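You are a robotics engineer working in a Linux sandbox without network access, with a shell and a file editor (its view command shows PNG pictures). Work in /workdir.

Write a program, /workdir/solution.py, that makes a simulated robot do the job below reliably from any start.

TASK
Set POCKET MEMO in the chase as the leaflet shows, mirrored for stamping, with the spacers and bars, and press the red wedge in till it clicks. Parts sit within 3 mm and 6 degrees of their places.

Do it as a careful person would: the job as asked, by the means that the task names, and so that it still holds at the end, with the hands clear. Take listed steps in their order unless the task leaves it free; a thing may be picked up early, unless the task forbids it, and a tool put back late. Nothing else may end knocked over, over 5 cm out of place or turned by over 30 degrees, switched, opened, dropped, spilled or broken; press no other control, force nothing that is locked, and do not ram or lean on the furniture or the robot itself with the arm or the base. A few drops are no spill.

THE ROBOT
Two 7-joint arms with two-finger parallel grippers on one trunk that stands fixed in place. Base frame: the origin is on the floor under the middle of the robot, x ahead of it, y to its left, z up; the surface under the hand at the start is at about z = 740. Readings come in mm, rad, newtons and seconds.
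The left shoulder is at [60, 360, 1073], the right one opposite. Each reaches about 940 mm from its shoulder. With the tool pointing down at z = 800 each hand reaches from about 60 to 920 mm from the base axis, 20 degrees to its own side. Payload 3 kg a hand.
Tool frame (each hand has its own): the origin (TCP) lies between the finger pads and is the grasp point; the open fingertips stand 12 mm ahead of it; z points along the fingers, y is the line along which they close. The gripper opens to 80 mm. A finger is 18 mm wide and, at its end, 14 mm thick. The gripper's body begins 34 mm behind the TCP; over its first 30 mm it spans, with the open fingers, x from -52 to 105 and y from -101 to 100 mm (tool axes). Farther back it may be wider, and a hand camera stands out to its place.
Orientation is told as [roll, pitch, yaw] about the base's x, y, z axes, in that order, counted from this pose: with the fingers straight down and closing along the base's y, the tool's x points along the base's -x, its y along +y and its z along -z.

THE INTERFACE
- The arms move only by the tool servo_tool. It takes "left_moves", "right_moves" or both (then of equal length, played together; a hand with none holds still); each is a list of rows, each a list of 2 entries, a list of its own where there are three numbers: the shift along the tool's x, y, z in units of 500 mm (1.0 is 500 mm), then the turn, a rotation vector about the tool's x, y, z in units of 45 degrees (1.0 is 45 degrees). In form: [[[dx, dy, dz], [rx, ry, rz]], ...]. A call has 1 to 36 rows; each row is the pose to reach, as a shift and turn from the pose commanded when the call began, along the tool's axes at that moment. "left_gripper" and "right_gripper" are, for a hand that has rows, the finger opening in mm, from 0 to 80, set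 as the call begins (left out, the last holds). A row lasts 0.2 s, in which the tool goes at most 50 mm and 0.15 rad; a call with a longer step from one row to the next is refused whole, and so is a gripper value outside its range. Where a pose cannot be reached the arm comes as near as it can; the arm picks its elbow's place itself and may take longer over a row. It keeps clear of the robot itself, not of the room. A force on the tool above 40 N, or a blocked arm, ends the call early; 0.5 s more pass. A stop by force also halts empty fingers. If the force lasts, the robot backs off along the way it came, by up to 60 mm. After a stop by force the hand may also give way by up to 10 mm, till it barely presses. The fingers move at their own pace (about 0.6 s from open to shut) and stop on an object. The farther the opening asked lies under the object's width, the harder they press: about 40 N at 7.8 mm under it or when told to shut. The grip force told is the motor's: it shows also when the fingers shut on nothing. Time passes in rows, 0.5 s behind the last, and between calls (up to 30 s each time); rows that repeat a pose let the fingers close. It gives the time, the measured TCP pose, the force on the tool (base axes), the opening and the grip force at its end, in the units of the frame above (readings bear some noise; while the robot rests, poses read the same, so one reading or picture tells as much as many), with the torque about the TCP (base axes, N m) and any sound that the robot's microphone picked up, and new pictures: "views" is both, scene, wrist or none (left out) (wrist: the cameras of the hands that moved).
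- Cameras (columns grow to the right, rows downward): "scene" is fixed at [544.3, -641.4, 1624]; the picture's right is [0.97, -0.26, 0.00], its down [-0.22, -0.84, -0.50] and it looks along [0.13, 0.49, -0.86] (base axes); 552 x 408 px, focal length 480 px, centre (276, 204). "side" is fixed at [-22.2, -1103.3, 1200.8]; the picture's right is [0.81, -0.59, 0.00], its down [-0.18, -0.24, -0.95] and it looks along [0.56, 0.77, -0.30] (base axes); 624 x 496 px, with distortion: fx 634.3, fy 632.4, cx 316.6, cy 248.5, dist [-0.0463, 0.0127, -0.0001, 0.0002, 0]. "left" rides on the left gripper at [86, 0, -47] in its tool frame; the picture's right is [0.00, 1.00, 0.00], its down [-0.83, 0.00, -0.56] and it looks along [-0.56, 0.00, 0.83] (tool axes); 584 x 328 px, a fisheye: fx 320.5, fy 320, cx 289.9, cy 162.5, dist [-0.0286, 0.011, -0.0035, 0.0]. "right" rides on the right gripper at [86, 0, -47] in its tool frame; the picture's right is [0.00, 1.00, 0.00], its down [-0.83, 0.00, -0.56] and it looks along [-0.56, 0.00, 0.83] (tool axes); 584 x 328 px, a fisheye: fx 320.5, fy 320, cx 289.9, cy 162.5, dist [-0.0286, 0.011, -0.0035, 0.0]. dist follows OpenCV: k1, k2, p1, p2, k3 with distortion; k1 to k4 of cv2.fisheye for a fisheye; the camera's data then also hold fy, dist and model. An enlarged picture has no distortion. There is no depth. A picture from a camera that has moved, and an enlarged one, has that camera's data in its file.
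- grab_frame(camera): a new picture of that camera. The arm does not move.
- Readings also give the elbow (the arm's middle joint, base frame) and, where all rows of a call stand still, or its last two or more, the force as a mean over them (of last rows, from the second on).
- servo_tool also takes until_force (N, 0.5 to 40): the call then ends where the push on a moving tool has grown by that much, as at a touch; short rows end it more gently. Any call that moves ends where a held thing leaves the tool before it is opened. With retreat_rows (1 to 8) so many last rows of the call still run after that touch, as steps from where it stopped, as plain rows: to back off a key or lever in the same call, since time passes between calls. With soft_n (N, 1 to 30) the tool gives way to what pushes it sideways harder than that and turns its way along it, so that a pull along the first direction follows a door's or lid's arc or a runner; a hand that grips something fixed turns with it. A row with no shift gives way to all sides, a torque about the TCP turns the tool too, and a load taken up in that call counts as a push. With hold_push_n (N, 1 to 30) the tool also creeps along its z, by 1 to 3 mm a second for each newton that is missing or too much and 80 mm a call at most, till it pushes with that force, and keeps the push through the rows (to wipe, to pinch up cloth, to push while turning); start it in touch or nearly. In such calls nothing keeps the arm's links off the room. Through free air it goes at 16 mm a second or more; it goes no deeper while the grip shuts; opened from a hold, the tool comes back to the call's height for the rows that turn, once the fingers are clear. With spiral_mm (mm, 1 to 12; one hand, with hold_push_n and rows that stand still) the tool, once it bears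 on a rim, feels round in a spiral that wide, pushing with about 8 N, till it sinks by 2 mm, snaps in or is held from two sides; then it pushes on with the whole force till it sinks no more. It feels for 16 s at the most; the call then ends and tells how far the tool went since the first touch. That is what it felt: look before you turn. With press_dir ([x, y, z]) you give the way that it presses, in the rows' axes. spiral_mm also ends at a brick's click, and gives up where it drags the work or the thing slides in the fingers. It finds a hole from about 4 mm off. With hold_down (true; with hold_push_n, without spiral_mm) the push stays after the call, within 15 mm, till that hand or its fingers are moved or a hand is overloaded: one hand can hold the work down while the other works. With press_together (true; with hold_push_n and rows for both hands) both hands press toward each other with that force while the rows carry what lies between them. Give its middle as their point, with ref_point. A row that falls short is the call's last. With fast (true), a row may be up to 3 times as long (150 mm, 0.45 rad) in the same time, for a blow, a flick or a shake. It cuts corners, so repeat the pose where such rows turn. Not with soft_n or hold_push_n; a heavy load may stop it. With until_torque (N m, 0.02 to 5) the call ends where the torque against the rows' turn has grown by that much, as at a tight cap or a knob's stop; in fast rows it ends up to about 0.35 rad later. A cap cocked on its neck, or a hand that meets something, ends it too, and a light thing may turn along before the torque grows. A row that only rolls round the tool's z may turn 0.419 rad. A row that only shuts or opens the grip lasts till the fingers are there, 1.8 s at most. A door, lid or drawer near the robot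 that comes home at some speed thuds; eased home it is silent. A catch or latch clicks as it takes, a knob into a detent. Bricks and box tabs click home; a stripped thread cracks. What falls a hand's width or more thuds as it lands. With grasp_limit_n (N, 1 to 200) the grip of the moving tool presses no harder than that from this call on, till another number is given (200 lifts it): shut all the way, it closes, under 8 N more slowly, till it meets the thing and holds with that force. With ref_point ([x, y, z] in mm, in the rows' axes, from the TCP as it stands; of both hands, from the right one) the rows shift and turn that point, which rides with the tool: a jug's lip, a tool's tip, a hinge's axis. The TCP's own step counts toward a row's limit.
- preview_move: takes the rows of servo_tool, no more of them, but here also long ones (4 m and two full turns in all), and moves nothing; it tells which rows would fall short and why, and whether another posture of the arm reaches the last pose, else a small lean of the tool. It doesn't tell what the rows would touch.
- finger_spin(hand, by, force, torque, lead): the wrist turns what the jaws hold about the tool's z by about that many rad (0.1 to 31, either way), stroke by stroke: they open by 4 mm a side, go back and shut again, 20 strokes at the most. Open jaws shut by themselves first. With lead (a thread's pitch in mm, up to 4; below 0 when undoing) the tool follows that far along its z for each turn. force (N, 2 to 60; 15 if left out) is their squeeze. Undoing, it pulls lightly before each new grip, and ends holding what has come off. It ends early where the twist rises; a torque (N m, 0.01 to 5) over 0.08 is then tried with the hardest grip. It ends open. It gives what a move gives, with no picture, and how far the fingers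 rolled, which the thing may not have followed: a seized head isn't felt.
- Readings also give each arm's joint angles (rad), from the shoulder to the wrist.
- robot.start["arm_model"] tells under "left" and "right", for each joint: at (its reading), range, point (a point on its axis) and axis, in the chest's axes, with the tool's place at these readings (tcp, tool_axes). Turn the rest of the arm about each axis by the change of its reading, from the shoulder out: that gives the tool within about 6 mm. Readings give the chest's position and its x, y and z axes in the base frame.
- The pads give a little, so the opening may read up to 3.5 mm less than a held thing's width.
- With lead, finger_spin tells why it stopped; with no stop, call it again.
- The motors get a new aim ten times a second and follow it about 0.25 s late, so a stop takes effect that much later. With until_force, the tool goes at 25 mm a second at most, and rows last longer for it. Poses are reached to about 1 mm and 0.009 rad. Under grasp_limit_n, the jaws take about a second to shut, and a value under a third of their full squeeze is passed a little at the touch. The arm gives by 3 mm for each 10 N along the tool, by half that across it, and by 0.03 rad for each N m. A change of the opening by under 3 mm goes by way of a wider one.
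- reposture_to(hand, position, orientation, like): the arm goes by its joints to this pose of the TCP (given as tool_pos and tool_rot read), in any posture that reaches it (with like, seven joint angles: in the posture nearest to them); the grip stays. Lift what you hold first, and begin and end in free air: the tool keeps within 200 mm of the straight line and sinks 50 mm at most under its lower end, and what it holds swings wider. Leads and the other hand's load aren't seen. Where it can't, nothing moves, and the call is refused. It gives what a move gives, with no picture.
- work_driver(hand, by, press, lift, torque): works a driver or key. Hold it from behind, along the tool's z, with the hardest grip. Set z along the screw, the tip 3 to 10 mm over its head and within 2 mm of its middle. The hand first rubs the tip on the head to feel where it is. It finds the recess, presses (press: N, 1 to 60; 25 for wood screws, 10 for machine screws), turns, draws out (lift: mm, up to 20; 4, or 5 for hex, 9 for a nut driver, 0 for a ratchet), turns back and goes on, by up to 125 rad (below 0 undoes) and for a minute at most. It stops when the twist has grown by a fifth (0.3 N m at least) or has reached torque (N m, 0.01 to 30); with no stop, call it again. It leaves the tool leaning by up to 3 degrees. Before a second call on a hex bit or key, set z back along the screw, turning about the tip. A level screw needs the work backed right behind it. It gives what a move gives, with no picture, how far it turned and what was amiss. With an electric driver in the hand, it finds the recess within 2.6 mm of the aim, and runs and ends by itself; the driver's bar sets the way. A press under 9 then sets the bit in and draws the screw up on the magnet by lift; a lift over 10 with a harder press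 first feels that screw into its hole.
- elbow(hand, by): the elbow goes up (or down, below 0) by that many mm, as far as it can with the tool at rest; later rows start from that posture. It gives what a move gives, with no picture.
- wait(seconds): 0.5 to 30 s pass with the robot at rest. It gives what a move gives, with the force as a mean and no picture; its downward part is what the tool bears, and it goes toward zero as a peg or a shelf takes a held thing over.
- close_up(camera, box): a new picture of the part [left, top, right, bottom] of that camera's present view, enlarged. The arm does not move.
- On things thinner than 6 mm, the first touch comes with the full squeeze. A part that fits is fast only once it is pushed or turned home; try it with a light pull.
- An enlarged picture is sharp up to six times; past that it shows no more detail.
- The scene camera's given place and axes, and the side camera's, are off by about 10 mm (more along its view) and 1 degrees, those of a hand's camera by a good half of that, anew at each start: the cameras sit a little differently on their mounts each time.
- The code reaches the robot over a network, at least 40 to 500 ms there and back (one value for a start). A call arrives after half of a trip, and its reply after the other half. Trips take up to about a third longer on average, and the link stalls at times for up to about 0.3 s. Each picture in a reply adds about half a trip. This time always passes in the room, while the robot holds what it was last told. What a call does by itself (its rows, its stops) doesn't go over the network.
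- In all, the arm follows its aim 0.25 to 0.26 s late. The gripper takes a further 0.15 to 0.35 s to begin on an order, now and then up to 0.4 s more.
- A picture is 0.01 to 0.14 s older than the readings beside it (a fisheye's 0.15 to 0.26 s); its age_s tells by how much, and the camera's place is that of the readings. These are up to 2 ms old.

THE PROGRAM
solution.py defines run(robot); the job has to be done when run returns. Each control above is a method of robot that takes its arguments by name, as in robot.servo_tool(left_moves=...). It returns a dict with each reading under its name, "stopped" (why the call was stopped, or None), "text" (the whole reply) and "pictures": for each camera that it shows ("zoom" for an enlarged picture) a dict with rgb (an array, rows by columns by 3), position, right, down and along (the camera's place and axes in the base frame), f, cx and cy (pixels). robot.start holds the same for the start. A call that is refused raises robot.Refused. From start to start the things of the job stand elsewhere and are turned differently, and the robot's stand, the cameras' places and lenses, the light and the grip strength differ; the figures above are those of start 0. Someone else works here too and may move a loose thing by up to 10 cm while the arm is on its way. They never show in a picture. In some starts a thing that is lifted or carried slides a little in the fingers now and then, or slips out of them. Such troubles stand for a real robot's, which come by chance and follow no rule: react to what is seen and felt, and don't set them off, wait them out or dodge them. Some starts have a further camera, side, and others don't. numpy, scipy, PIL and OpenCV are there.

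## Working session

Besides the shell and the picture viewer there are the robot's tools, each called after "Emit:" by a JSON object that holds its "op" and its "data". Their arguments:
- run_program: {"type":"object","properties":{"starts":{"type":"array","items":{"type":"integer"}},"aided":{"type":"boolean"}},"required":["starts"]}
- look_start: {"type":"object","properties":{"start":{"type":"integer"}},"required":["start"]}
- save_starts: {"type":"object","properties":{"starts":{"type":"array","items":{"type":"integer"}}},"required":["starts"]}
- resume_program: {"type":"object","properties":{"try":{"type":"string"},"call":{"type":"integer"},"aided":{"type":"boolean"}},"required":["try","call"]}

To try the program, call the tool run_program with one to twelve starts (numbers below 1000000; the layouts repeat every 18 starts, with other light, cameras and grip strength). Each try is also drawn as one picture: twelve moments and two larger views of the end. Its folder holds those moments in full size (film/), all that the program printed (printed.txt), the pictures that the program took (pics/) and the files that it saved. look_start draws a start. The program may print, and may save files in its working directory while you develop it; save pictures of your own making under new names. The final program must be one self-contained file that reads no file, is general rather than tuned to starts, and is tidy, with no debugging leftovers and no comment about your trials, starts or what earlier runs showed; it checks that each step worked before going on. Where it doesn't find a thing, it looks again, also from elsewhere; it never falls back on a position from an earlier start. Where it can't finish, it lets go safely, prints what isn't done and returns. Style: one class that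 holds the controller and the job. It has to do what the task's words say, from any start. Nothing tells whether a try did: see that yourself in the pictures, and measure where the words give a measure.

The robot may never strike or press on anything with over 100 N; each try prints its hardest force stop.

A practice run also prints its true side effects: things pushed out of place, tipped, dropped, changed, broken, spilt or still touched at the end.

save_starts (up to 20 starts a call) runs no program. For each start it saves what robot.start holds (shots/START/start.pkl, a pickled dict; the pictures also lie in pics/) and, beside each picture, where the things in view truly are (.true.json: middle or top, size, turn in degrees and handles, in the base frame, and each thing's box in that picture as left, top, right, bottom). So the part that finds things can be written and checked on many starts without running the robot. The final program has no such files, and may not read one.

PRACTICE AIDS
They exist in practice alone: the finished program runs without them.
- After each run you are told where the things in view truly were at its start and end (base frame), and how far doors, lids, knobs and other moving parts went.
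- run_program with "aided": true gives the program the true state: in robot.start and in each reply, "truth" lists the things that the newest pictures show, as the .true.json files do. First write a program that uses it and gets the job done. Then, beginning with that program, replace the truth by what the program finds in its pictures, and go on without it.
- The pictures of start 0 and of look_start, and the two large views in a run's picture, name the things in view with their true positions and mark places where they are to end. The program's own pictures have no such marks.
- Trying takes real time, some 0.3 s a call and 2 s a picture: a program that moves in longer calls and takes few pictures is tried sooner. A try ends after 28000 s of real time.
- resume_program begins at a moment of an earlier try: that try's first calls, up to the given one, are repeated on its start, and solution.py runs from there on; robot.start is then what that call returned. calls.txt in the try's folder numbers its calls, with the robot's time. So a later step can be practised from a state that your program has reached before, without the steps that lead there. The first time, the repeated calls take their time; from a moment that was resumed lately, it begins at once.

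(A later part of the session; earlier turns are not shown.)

```bash
cd /workdir && cat src/a_vision.py
```

```text
"""Sets POCKET MEMO in a type chase as the leaflet shows and locks it with the wedge.

Lengths are in mm, angles in rad, and poses are 4 x 4 matrices in the base frame.
A part's frame lies in the middle of its body: x along the line of type, y toward
the head of the letter, z up.  The chase's frame lies in the middle of its floor,
with y toward its tab.
"""
from functools import lru_cache
from itertools import product
from types import SimpleNamespace

import cv2
import numpy as np
from numpy.linalg import inv, norm
from scipy import ndimage
from scipy.optimize import least_squares
from scipy.spatial.transform import Rotation

DEG = np.pi / 180
UP = np.array([0.0, 0.0, 1.0])

# The kit.  N and F are spare sorts, known only so that they are left alone.
SIZE = {
    "P": (15.0, 22, 22), "O": (18.8, 22, 22), "C": (16.6, 22, 22), "K": (17.7, 22, 22),
    "E": (14.0, 22, 22), "T": (15.8, 22, 22), "M": (21.2, 22, 22),
    "N": (19.6, 22, 22), "F": (13.0, 22, 22),
    "spacer": (11.4, 22, 17), "wide bar": (98, 16, 14), "narrow bar": (98, 10, 14),
    "wedge": (50, 14, 17),
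}
RELIEF = 1.3
GLYPH = {  # outlines of the mirrored faces, with the metal to the left
    "P": ["6.3,8.5 -1.2,8.5 -3.7,7.8 -5.5,5.9 -6.3,3 -5.6,.3 -3.5,-1.8 -1.1,-2.4 3.5,-2.4"
          " 3.5,-8.5 6.3,-8.5",
          "3.5,5.7 3.5,.4 -1,.4 -2.8,1.3 -3.4,3 -2.8,4.8 -1,5.7"],
    "O": ["8.1,2.9 7.3,5.7 5.3,7.7 2.6,8.5 -2.6,8.5 -5.3,7.7 -7.3,5.7 -8.1,2.9 -8.1,-2.9"
          " -7.3,-5.7 -5.3,-7.7 -2.6,-8.5 2.6,-8.5 5.3,-7.7 7.3,-5.7 8.1,-2.9",
          "5.3,2.8 5.3,-2.8 4.4,-4.8 2.4,-5.7 -2.4,-5.7 -4.4,-4.8 -5.3,-2.8 -5.3,2.8"
          " -4.4,4.8 -2.4,5.7 2.4,5.7 4.4,4.8"],
    "C": ["7.1,3.6 5.5,6.7 2,8.5 -2.4,8.5 -5.4,6.7 -7.2,3 -4.9,2.1 -3.5,4.7 -1.9,5.7 1.2,5.7"
          " 3.1,5 4.3,3.2 4.3,-3.2 3.1,-5 1.2,-5.7 -1.9,-5.7 -3.5,-4.7 -4.9,-2.1 -7.2,-3"
          " -5.4,-6.7 -2.4,-8.5 2,-8.5 5.5,-6.7 7.1,-3.6"],
    "K": ["7.6,8.5 4.8,8.5 4.8,.9 -4.4,8.5 -7.6,8.5 -7.6,7.5 -.1,1.2 -7.6,-7.5 -7.6,-8.5"
          " -4.8,-8.5 2.1,-.5 4.8,-2.8 4.8,-8.5 7.6,-8.5"],
    "E": ["5.8,8.5 -5.8,8.5 -5.8,5.7 3,5.7 3,1.4 -4.5,1.4 -4.5,-1.4 3,-1.4 3,-5.7 -5.8,-5.7"
          " -5.8,-8.5 5.8,-8.5"],
    "T": ["6.7,8.5 -6.7,8.5 -6.7,5.7 -1.4,5.7 -1.4,-8.5 1.4,-8.5 1.4,5.7 6.7,5.7"],
    "M": ["9.4,8.4 6.6,8.4 6.5,7.3 0,-1.1 -6.5,7.3 -6.6,8.4 -9.4,8.4 -9.4,-8.5 -6.6,-8.5"
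          " -6.6,2.9 0,-5.8 6.6,2.9 6.6,-8.5 9.4,-8.5"],
    "N": ["8.6,8.4 5.8,8.4 5.8,7.6 -5.8,-3.7 -5.8,8.4 -8.6,8.4 -8.6,-8.4 -5.8,-8.4 -5.8,-7.6"
          " 5.8,3.7 5.8,-8.4 8.6,-8.4"],
    "F": ["5.3,8.5 -5.3,8.5 -5.3,5.7 2.5,5.7 2.5,1.4 -4.1,1.4 -4.1,-1.4 2.5,-1.4 2.5,-8.5"
          " 5.3,-8.5"],
}
INNER_WIDTH, INNER_DEPTH, WALL, WALL_HEIGHT, FLOOR_HEIGHT = 99.0, 85.0, 12.0, 11.0, 8.0
GALLEY_WIDTH, GALLEY_FLOOR, GALLEY_RIM = 190.0, 4.0, 9.0
LEAFLET_WIDTH, LEAFLET_LENGTH, LEAFLET_SLOPE = 420.0, 325.0, 55 * DEG

# Weights on the logarithms of red, green and blue under which a material stands out.
BRIGHT, DARK, STEEL, RED, BRASS, GREY = (1, 0, 0), (-1, 0, 0), (0, 0, 1), (1, -1, 0), (1, 0, -1), (-1, 0, 1)
COLOURS = {"spacer": [STEEL, GREY], "narrow bar": [STEEL, GREY], "wide bar": [DARK], "wedge": [RED]}

# The leaflet's steps: the lines from the tab down, each from right to left.
LINES = [["P", "O", "C", "K", "E", "T"], ["wide bar"], ["spacer", "M", "E", "M", "O", "spacer"],
         ["narrow bar"], ["wedge"]]

# The robot.
TIP, PAD_HALF_WIDTH, FINGER_THICKNESS = 12.0, 9.0, 14.5
SWING = 9.0  # how far each finger may swing out as it lets go, whatever opening is asked
FINGERS_DOWN = np.diag([-1.0, 1.0, -1.0, 1.0])
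WRIST_BACK, WRIST_ASIDE, ARM_LENGTH = 207.0, 88.0, 714.0
TABLE_GUESS = 740.0
CARRY_HEIGHT = 70.0

ENOUGH = 0.57  # the share of a thing's edges that must be found for it to count as seen
FLAT = (0.02, 0.0002)  # the slack of a fit for a thing that lies on a known surface


# ---------------------------------------------------------------- geometry

def frame(position=(0, 0, 0), yaw=0.0, pitch=0.0, roll=0.0):
    pose = np.eye(4)
    pose[:3, :3] = Rotation.from_euler("xyz", [roll, pitch, yaw]).as_matrix()
    pose[:3, 3] = position
    return pose


MOUNT = frame((86, 0, -47), yaw=np.pi / 2, roll=-34.3 * DEG)  # the camera on its hand, as drawn
RESTINGS = [frame(pitch=pitch * DEG, roll=roll * DEG)  # a part on each of its faces
            for pitch, roll in ((0, 0), (90, 0), (0, 90), (-90, 0), (0, -90), (0, 180))]


def apply(pose, points):
    return np.asarray(points, float) @ pose[:3, :3].T + pose[:3, 3]


def nudged(pose, change):
    """The pose shifted by change[:3] and turned about its origin by change[3:], in base axes."""
    result = pose.copy()
    result[:3, 3] += change[:3]
    if len(change) > 3:
        result[:3, :3] = Rotation.from_rotvec(change[3:]).as_matrix() @ pose[:3, :3]
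    return result


def heading(vector):
    return np.arctan2(vector[1], vector[0])


def wrap(angle, period=2 * np.pi):
    return (angle + period / 2) % period - period / 2


def hidden(points, eye, solids):
    """Which points a list of (pose, size) boxes hides from the eye."""
    result = np.zeros(len(points), bool)
    for pose, size in solids:
        start = apply(inv(pose), points)
        ray = apply(inv(pose), eye) - start
        ray = ray / norm(ray, axis=1, keepdims=True) + 1e-9
        half = np.array(size) / 2 - 0.05
        one, other = (-half - start) / ray, (half - start) / ray
        enter, leave = np.minimum(one, other).max(1), np.maximum(one, other).min(1)
        result |= leave > np.maximum(enter, 1.0)
    return result


def clearance(points, solids):
    """The distance of each point from the nearest of the boxes, below zero inside one."""
    result = np.full(np.shape(points)[:-1], np.inf)
    for pose, size in solids:
        beyond = abs((points - pose[:3, 3]) @ pose[:3, :3]) - np.array(size) / 2
        distance = norm(np.maximum(beyond, 0), axis=-1) + np.minimum(beyond.max(-1), 0)
        result = np.minimum(result, distance)
    return result


def placed(pose, solids):
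    return [(pose @ local, size) for local, size in solids]


def hand_pose(position, yaw=0.0, tilt=0.0, roll=0.0):
    """A pose of the tool.  A positive tilt lifts the camera's side of the hand."""
    return frame(position, yaw, tilt, roll) @ FINGERS_DOWN


def finger_points(opening):
    across = [(y, z) for y in (0, 7, FINGER_THICKNESS) for z in (TIP, 4, -5)] + [(21, -14), (27, -23)]
    return np.array([(x * PAD_HALF_WIDTH, side * (opening / 2 + y), z)
                     for x in (-1, 0, 1) for side in (-1, 1) for y, z in across])


BODY_POINTS = np.array([*product((-22, 22), np.linspace(-101, 101, 9), [-35]),
                        *product((-33, 33), (-103, 0, 103), [-100]),
                        *product((-55, 80, 108), (-16, 16), (-40, -82))], float)
PAD_POINTS = np.array([*product(range(-8, 9, 2), [0], range(-5, 12, 2))], float)  # 4 square mm each


def finger_solids(opening):
    solids = []
    for side in (-1, 1):
        solids.append((frame((0, side * (opening / 2 + 8), 1.5)), (19.5, 15.2, 22.5)))
        solids.append((frame((0, side * (opening / 2 + 18), -21)), (23, 20, 32)))
    return solids


# ---------------------------------------------------------------- edge models

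def edge_pieces(start, end, faces, polarity, length):
    """Cuts an edge into rows of (start, end, the normals of its two faces, polarity)."""
    start, end = np.array(start, float), np.array(end, float)
    count = max(1, round(norm(end - start) / length))
    inset = min(0.12, 1.5 / norm(end - start))
    cuts = start + np.linspace(inset, 1 - inset, count + 1)[:, None] * (end - start)
    return [(a, b, *faces, polarity) for a, b in zip(cuts, cuts[1:])]


def box_edges(width, depth, bottom, top, length, polarity=0, hollow=False):
    corners = [(width / 2, depth / 2), (-width / 2, depth / 2), (-width / 2, -depth / 2), (width / 2, -depth / 2)]
    sides = np.array([(0, 1, 0), (-1, 0, 0), (0, -1, 0), (1, 0, 0)]) * (-1 if hollow else 1)
    rows = []
    for i in range(4):
        a, b = corners[i - 1], corners[i]
        rows += edge_pieces((*a, top), (*b, top), (UP, sides[i - 1]), polarity, length)
        if not hollow:
            rows += edge_pieces((*a, bottom), (*b, bottom), (-UP, sides[i - 1]), 0, length)
            rows += edge_pieces((*b, bottom), (*b, top), (sides[i - 1], sides[i]), 0, length)
    return rows


@lru_cache(None)
def model(kind):
    """The edges and the solid boxes of a part or of the chase, in its own frame."""
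    if kind == "chase":
        width, depth = INNER_WIDTH + 2 * WALL, INNER_DEPTH + 2 * WALL
        rows = box_edges(width, depth, -FLOOR_HEIGHT, WALL_HEIGHT, 9)
        rows += box_edges(INNER_WIDTH, INNER_DEPTH, 0, WALL_HEIGHT, 9, hollow=True)
        solids = [(frame((0, 0, -FLOOR_HEIGHT / 2)), (width, depth, FLOOR_HEIGHT)),
                  (frame((0, depth / 2 + 7, -2)), (40, 14, 12))]
        for side in (-1, 1):
            solids.append((frame((side * (width - WALL) / 2, 0, WALL_HEIGHT / 2)), (WALL, depth, WALL_HEIGHT)))
            solids.append((frame((0, side * (depth - WALL) / 2, WALL_HEIGHT / 2)), (width, WALL, WALL_HEIGHT)))
    else:
        width, depth, height = SIZE[kind]
        rows = box_edges(width, depth, -height / 2, height / 2, 3.5 + width / 30, -(kind in GLYPH))
        for outline in outlines(kind):
            points = [(x, y, height / 2 + RELIEF) for x, y in outline]
            for a, b in zip(points, points[1:] + points[:1]):
                if norm(np.subtract(a, b)) > 1.7:
                    rows += edge_pieces(a, b, (UP, UP), 1, 4)
        solids = [(frame(), SIZE[kind])]
    start, end, face, other, polarity = (np.array(column, float) for column in zip(*rows))
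    return SimpleNamespace(start=start, end=end, faces=np.stack([face, other], 1), polarity=polarity,
                           solids=solids, radius=norm(start, axis=1).max())


@lru_cache(None)
def swaps(kind):
    """The turns that put a part on another face or the other way round, yet leave it much the same shape."""
    size, turns = np.array(SIZE[kind]), {}
    for turn in Rotation.create_group("O"):
        pose = nudged(frame(), (0, 0, 0, *turn.as_rotvec())).round()
        if abs(extent(kind, pose) - size).max() < 12:
            turns.setdefault(tuple(pose.flat if kind in GLYPH else extent(kind, pose)), pose)
    return np.array(list(turns.values()))


def outlines(kind):
    return [np.array([point.split(",") for point in text.split()], float) for text in GLYPH.get(kind, [])]


# ---------------------------------------------------------------- fitting models to pictures

def project(view, points):
    local = apply(inv(view.camera), points)
    return view.centre + view.focal * local[..., :2] / np.maximum(local[..., 2:], 1.0)


def scan_edges(view, shape, pose, solids, reach):
    """The contrast across each visible edge of a model, up to reach mm to either side."""
    start, end = apply(pose, shape.start), apply(pose, shape.end)
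    eye = view.camera[:3, 3]
    sight = eye - (start + end) / 2
    facing = np.einsum("nij,nj->ni", shape.faces @ pose[:3, :3].T, sight / norm(sight, axis=1, keepdims=True))
    a, b = project(view, start), project(view, end)
    limit = np.array(view.image.shape[1::-1]) - 4
    solids = solids + view.fingers + placed(pose, shape.solids)
    keep = (facing.max(1) > 0.08) & (norm(b - a, axis=1) > 1.5)
    keep &= (np.minimum(a, b) > 3).all(1) & (np.maximum(a, b) < limit).all(1)
    keep &= ~hidden(start, eye, solids) & ~hidden(end, eye, solids)
    if keep.sum() < 6:
        return None
    a, along = a[keep], (b - a)[keep]
    normal = along[:, ::-1] * (1, -1) / norm(along, axis=1, keepdims=True)
    scale = view.focal / max(apply(inv(view.camera), pose[:3, 3])[2], 30)
    steps = int(2 * max(reach * scale, 2.5))
    offsets = np.arange(-steps, steps + 1) / 2
    grid = (a[:, None, None] + np.linspace(0, 1, 10)[:, None, None] * along[:, None, None]
            + offsets[:, None] * normal[:, None, None]).reshape(-1, len(offsets), 2).astype(np.float32)
    colours = cv2.remap(view.image, grid, None, cv2.INTER_LINEAR, borderMode=cv2.BORDER_REPLICATE)
    colours = colours.reshape(len(a), 10, -1, 3).mean(1)
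    slope = 2 * np.gradient(colours, axis=1)
    contrast = norm(slope, axis=2) * (slope[..., 0] * shape.polarity[keep, None] >= 0)
    points = ((start + end) / 2)[keep]
    return SimpleNamespace(points=points, pixels=project(view, points), normal=normal, offsets=offsets,
                           colours=colours, contrast=contrast, scale=scale, outline=facing.min(1)[keep] < 0)


def nearest_edges(scan):
    """The offset in pixels of the likeliest edge in each scanned strip, and a weight for it."""
    contrast, offsets = scan.contrast, scan.offsets
    strength = contrast / (contrast + 5)
    peak = (contrast[:, 1:-1] >= contrast[:, :-2]) & (contrast[:, 1:-1] > contrast[:, 2:])
    merit = peak * (strength * np.exp(-(offsets / offsets[-1]) ** 2))[:, 1:-1]
    rows, best = np.arange(len(contrast)), merit.argmax(1) + 1
    before, at, after = (contrast[rows, best + k] for k in (-1, 0, 1))
    between = np.clip((before - after) / np.minimum(before - 2 * at + after, -1e-6), -1, 1) / 4
    return offsets[best] + between, strength[rows, best] * (merit.max(1) > 0) * (at > 1.2)


def chase_outline(view, scan, pose):
    """Like nearest_edges, but coarse: where the table's colour gives way to the chase's grey."""
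    inward = np.sign(((project(view, pose[:3, 3]) - scan.pixels) * scan.normal).sum(1))
    rise = ndimage.gaussian_filter1d(np.log(scan.colours + 12) @ GREY, 3, order=1) * inward[:, None]
    outer = (abs(apply(inv(pose), scan.points)[:, :2]) > (INNER_WIDTH / 2 + 5, INNER_DEPTH / 2 + 5)).any(1)
    return scan.offsets[rise.argmax(1)], 1.0 * (scan.outline & outer)


def edge_motion(view, scan, origin):
    """How far each scanned edge moves in the picture for a small shift and turn of its model."""
    moves = [np.broadcast_to(axis, scan.points.shape) for axis in np.eye(3)]
    moves += [np.cross(axis, scan.points - origin) for axis in np.eye(3)]
    return np.stack([((project(view, scan.points + 1e-3 * move) - scan.pixels) * scan.normal).sum(1) * 1e3
                     for move in moves], 1)


def fit(views, kind, pose, solids=(), reach=4.0, turn=8 * DEG, axes=np.eye(3), slack=(0.7, 0.002)):
    """Lays a model's edges on those in the views; gives the pose and the share of edges found.

    The pose is searched along the first two axes and about the third.  Slack is how far
    (mm, rad) it may be expected to lie out of that plane.
    """
    shape, solids = model(kind), list(solids)
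    basis = np.kron(np.eye(2), axes)
    lost = SimpleNamespace(pose=pose, share=0.0, strength=0.0, sought=0)
    step = max(0.3, reach / 12)
    shifts = np.linspace(-reach, reach, 2 * round(reach / step) + 1)
    turns = np.linspace(-turn, turn, 2 * min(12, int(np.ceil(turn * shape.radius / step / 1.5))) + 1)
    trials = np.array([(x, y, 0, 0, 0, angle) for x, y, angle in product(shifts, shifts, turns)]) @ basis.T
    votes = np.zeros(len(trials))
    for view in views:
        scan = scan_edges(view, shape, pose, solids, 1.5 * reach + turn * shape.radius)
        if scan:
            strength = scan.contrast / (scan.contrast + 6)
            strength = ndimage.maximum_filter1d(strength, 2 * round(step * scan.scale) + 1, axis=1)
            index = np.rint(2 * edge_motion(view, scan, pose[:3, 3]) @ trials.T).astype(int)
            index = np.clip(index + len(scan.offsets) // 2, 0, len(scan.offsets) - 1)
            votes += np.take_along_axis(strength, index, 1).sum(0)
    pose = nudged(pose, trials[votes.argmax()])

    prior = basis @ np.diag(np.array([3, 3, slack[0], slack[1], slack[1], 0.2]) ** -2.0) @ basis.T
    moved = np.zeros(6)
    for width in (2 * step, 0.5, 0.4, 0.4, 0.5):
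        matrix, pull, found, close = prior.copy(), -prior @ moved, [], []
        for view in views:
            scan = scan_edges(view, shape, pose, solids, width)
            if scan:
                offset, weight = nearest_edges(scan)
                motion = edge_motion(view, scan, pose[:3, 3])
                found += list((weight > 0.27) & (abs(offset) < 0.75 * scan.offsets[-1]))
                weight = weight / (1 + (2.5 * offset / scan.offsets[-1]) ** 2)
                close += list(weight)
                matrix += motion.T @ (motion * weight[:, None])
                pull += motion.T @ (offset * weight)
        if not found:
            return lost
        change = np.linalg.solve(matrix, pull)
        pose, moved = nudged(pose, change), moved + change
    return SimpleNamespace(pose=pose, share=np.mean(found), strength=np.mean(close), sought=len(found))


def edge_field(view):
    """The view's edges as complex numbers: their strength, at twice the angle of their direction."""
    across, down = (cv2.Sobel(view.image, cv2.CV_32F, *order, scale=1 / 8) for order in ((1, 0), (0, 1)))
    field = ((down - 1j * across) ** 2).sum(2)
    thin = cv2.Canny(np.uint8(view.image), 10, 20, L2gradient=True) > 0
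    return thin * field / (abs(field) + 12)


def fit_fallen(views, kind, guess, floor, solids):
    """Like fit, for a part that may lie, stand or lean in any way near a guessed pose."""
    size, count, random = np.array(SIZE[kind]), 20000, np.random.default_rng(0)
    start, end, face, other, _ = map(np.array, zip(*box_edges(*size[:2], -size[2] / 2, size[2] / 2, 8)))
    fields = [edge_field(view) for view in views]

    def merit(turns, places, blur):
        points, along, faces, others = (vectors @ turns.transpose(0, 2, 1)
                                        for vectors in ((start + end) / 2, end - start, face, other))
        points += places[:, None]
        total = 0.3 * np.minimum(clearance(points[:, ::3], solids) + 1.5, 0).mean(1)
        for view, field in zip(views, fields):
            pixels, sight = project(view, points), view.camera[:3, 3] - points
            direction = (project(view, points + along / 10) - pixels) @ (1, -1j)
            column, row = np.clip(pixels.round().astype(int), 0, len(field) - 1).transpose(2, 0, 1)
            edges = blur * ndimage.gaussian_filter(field, blur)[row, column] * (direction / abs(direction)) ** 2
            total += (edges.real * (np.maximum((faces * sight).sum(2), (others * sight).sum(2)) > 0)).mean(1)
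        return total

    leans = random.normal(0, 9 / size.max(), (count, 3)) * (random.random((count, 3)) < (0.25, 0.25, 0))
    yaws = random.normal(0, 3 if size.max() < 30 else 0.1, (count, 1)) * UP
    turns = Rotation.from_rotvec(yaws) * Rotation.from_rotvec(leans @ frame(yaw=-heading(guess[:, 0]))[:3, :3])
    turns = turns.as_matrix() @ (guess @ random.choice(swaps(kind), count))[:, :3, :3]
    places = guess[:3, 3] + random.normal(0, 8, (count, 3))
    places[:, 2] = floor + abs(turns[:, 2]) @ size / 2 + np.maximum(random.uniform(-50, 24, count), 0)
    for blur, keep in ((7, 600), (6, 400), (5, 300), (4, 200), (3, 150), (2, 100), (2, 60)):
        best = np.repeat(np.argsort(-merit(turns, places, blur))[:keep], 12)
        steps = random.normal(0, blur / 6, (len(best), 6)) * (np.arange(len(best)) % 12 / 8)[:, None]
        turns = turns[best] @ Rotation.from_rotvec(steps[:, 3:] / np.sqrt(size @ size - size ** 2) * 2).as_matrix()
        places = places[best] + steps[:, :3]
    best = merit(turns, places, 2).argmax()
    pose = frame(places[best])
    pose[:3, :3] = turns[best]
    fits = [fit(views, kind, pose @ swap, solids, size.max() / 20, 2 * DEG, slack=(3, 0.1)) for swap in swaps(kind)]
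    return max(fits, key=lambda found: (found.strength - 0.2) * found.sought)


def fit_mount(views, mount, chase, floor=None):
    """Finds how a camera sits on its hand, and where the chase lies, from several views of it.

    With the felt height of the chase's floor, it refines an earlier result.
    """
    def unpack(x):
        seat = mount @ nudged(frame(), x[:6])
        for view in views:
            view.camera = view.tool @ seat
        return seat, nudged(chase, (*x[6:9], 0, 0, x[9]))

    def misfit(x):
        pose = unpack(x)[1]
        errors = [((project(view, apply(pose, points)) - pixels) * normal).sum(1) * weight
                  for view, points, pixels, normal, weight in edges]
        height = x[8] / 3 if floor is None else (pose[2, 3] - floor) * 40
        return np.concatenate(errors + [x[:3] / 8, x[3:6] / 0.02, [height]])

    state = np.zeros(10)
    if floor is not None:
        state[8] = floor - chase[2, 3]
        state[:3] = -state[8] * mount[2, :3]
    for reach in (25, 15, 8, 4, 1.5, 0.7, 0.7, 0.7) if floor is None else (1.5, 0.7, 0.7):
        pose = unpack(state)[1]
        edges = []
        for view in views:
            scan = scan_edges(view, model("chase"), pose, [], reach)
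            if scan:
                offset, weight = chase_outline(view, scan, pose) if reach > 2 else nearest_edges(scan)
                edges.append((view, apply(inv(pose), scan.points), scan.pixels + offset[:, None] * scan.normal,
                              scan.normal, np.sqrt(weight)))
        state = least_squares(misfit, state, loss="soft_l1" if reach > 10 else "cauchy", f_scale=max(0.5, reach / 5),
                              x_scale=[1, 1, 1, .01, .01, .01, 1, 1, 1, .01]).x
    seat, pose = unpack(state)
    return seat, fit(views, "chase", pose, reach=0.6, turn=0, slack=FLAT)


# ---------------------------------------------------------------- finding things in pictures

def top_view(view, centre, half, step):
    """The logarithm of the view's colours on a level square (columns along x); NaN where unseen."""
    ticks = np.arange(-round(half / step), round(half / step) + 1) * step
    points = np.stack([*np.meshgrid(ticks, ticks), np.zeros((len(ticks),) * 2)], -1) + centre
    blur = 0.4 * step * view.focal / norm(view.camera[:3, 3] - centre)
    image = np.log(cv2.GaussianBlur(view.image, (0, 0), max(blur - 0.4, 0.1)) + 12)
    for pose, size in view.fingers:
        corners = apply(pose, np.array(list(product((-0.55, 0.55), repeat=3))) * size)
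        cv2.fillConvexPoly(image, cv2.convexHull(project(view, corners).astype(np.int32)), (np.nan,) * 3)
    return cv2.remap(image, project(view, points).astype(np.float32), None, cv2.INTER_LINEAR,
                     borderValue=(np.nan,) * 3)


def pattern(width, depth, polygons, step):
    """A picture of polygons (ones) on a rectangle of ground (zeros), columns along x."""
    count = np.array([round(width / step), round(depth / step)])
    fine = np.zeros(8 * count[::-1], np.uint8)
    cv2.fillPoly(fine, [np.rint(np.array(p) * 8 / step + 4 * count - 0.5).astype(np.int32) for p in polygons], 255)
    coarse = cv2.resize(fine.astype(np.float32) / 255, tuple(count), interpolation=cv2.INTER_AREA)
    return cv2.GaussianBlur(coarse, (0, 0), 0.6)


def rectangle(width, depth, y=0.0):
    return np.array([(1, 1), (-1, 1), (-1, -1), (1, -1)]) * (width / 2, depth / 2) + (0, y)


def match(top, centre, step, colour, patterns, yaws, least, faint=0.1):
    """Where named patterns show in a top view, as (score, name, pose), the best first.

    Contrast below about faint counts for little.
    """
    image = (top @ np.array(colour, np.float32))
    middle = (len(image) - 1) / 2
    side = int(1.42 * len(image))
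    chequer = (np.indices((side, side)).sum(0) % 2 * 2 - 1).astype(np.float32)
    hits = []
    for yaw in yaws:
        turn = frame(yaw=yaw)[:2, :2]
        turned = cv2.warpAffine(image, np.c_[turn, middle - turn @ np.full(2, (side - 1) / 2)], (side, side),
                                flags=cv2.INTER_LINEAR | cv2.WARP_INVERSE_MAP, borderValue=np.nan)
        left, upper, width, height = cv2.boundingRect(np.isfinite(turned).astype(np.uint8))
        turned = np.where(np.isfinite(turned), turned + faint * chequer, np.nanmean(image) + 2 * chequer)
        turned = turned[upper:upper + height, left:left + width].astype(np.float32)
        for name, picture in patterns.items():
            if height <= len(picture) or width <= picture.shape[1]:
                continue
            score = cv2.matchTemplate(turned, picture, cv2.TM_CCOEFF_NORMED)
            for row, column in np.argwhere((score > least) & (score == cv2.dilate(score, np.ones((9, 9))))):
                pixel = np.array([left + column, upper + row]) + (np.array(picture.shape[::-1]) - side) / 2
                hits.append((score[row, column], name, frame(centre + (*(turn @ pixel * step), 0), yaw)))
    return sorted(hits, key=lambda hit: -hit[0])


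def distinct(hits, distance):
    kept = []
    for hit in hits:
        if all(norm(hit[2][:2, 3] - other[2][:2, 3]) > distance for other in kept):
            kept.append(hit)
    return kept


def along_sight(view, point, height):
    """The place at that height on the line of sight through a point."""
    eye = view.camera[:3, 3]
    return eye + (point - eye) * (height - eye[2]) / (point[2] - eye[2])


def find_chase(top, centre, step, yaws):
    """The rough pose of the chase in a top view, or None."""
    width, depth = INNER_WIDTH + 2 * WALL, INNER_DEPTH + 2 * WALL
    shape = {"chase": pattern(width + 20, depth + 20, [rectangle(width + 2, depth + 2)], step)}
    hits = match(top, centre, step, np.add(GREY, np.multiply(DARK, 0.4)), shape, yaws, 0.55)
    return hits[0][2] if hits else None


def find_galleys(top, centre, step):
    shape = {"galley": pattern(GALLEY_WIDTH + 24, GALLEY_WIDTH + 24, [rectangle(GALLEY_WIDTH, GALLEY_WIDTH)], step)}
    hits = match(top, centre, step, GREY, shape, np.arange(-45, 45, 2) * DEG, 0.6)
    return [pose for _, _, pose in distinct(hits, 150)]


def find_leaflet(top, centre, step, chase):
    """The middle of the leaflet's lower edge, with y pointing away from the chase, or None."""
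    shape = {"foot": pattern(LEAFLET_WIDTH + 50, 36, [rectangle(LEAFLET_WIDTH, 18, 9)], step)}
    yaws = heading(chase[:, 0]) + np.arange(-40, 40, 1.5) * DEG
    for _, _, pose in match(top, centre, step, STEEL, shape, yaws, 0.5):
        if 90 < apply(inv(chase), pose[:3, 3])[1] < 330:
            return pose
    return None


def find_types(view, centre, half, table):
    """Upright types within half of centre, as (score, letter, pose of the face at a nominal height)."""
    def search(middle, reach, step, turn, least):
        faces = {letter: pattern(SIZE[letter][0] - 0.5, 21, outlines(letter), step) for letter in GLYPH}
        return match(top_view(view, middle, reach, step), middle, step, BRIGHT, faces,
                     np.arange(0, 360, turn) * DEG, least, faint=0.12)

    rough = distinct(search(np.array([*centre[:2], table + 25]), half, 1.0, 15, 0.62), 9)
    hits = [hit for _, _, pose in rough for hit in search(pose[:3, 3], 20, 0.4, 5, 0.74)[:1]]
    return distinct(sorted(hits, key=lambda hit: -hit[0]), 9)


def extent(kind, pose):
    """How far a part reaches along the base axes."""
    return abs(pose[:3, :3]) @ SIZE[kind]


def find_blocks(view, centre, half, table, kind):
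    """Likely places of a plain block or a toppled type, as (score, index of its resting, pose of the top face)."""
    step, turn = (1.0, 15) if max(SIZE[kind]) < 30 else (1.5, 4)
    middle = np.array([*centre[:2], table + 15])
    top = top_view(view, middle, half, step)
    sizes = {index: extent(kind, RESTINGS[index])[:2] for index in (3, 4, 5) if extent(kind, RESTINGS[index])[2] < 30}
    faces = {index: pattern(*size + 10, [rectangle(*size)], step) for index, size in sizes.items()}
    outward = np.array([(1, 0), (-1, 0)] + [(0, 1), (0, -1)] * 3)
    stations = outward / 2 + [(x, 0) for x in (0, 0, -0.3, -0.3, 0, 0, 0.3, 0.3)]
    shade = top[..., 0] - np.log(np.percentile(view.image[..., 0], 65) + 12)
    hits, colours = [], COLOURS.get(kind, [BRASS])
    for colour in colours:
        image = cv2.GaussianBlur(top @ np.array(colour, np.float32), (3, 3), 0)
        for score, index, pose in match(top, middle, step, colour, faces, np.arange(0, 180, turn) * DEG, 0.4, 0.06):
            spots = stations * sizes[index] + np.array([-3, 2.5, 5, 9])[:, None, None] * outward
            pixels = (spots @ pose[:2, :2].T + pose[:2, 3] - middle[:2]) / step + (len(top) - 1) / 2
            inside, *around = ndimage.map_coordinates(image, pixels.T[::-1], order=0, cval=np.nan).T
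            least = np.min(inside - np.min(around, axis=0))
            dark = ndimage.map_coordinates(shade, pixels[0].T[::-1], order=0).mean() < -0.55
            if (STEEL if dark else DARK) in colours:
                score /= 2
            if least > 0:
                hits.append((score * least / (least + 0.04), index, pose))
    return distinct(sorted(hits, key=lambda hit: -hit[0]), 0.3 * max(SIZE[kind]))
```

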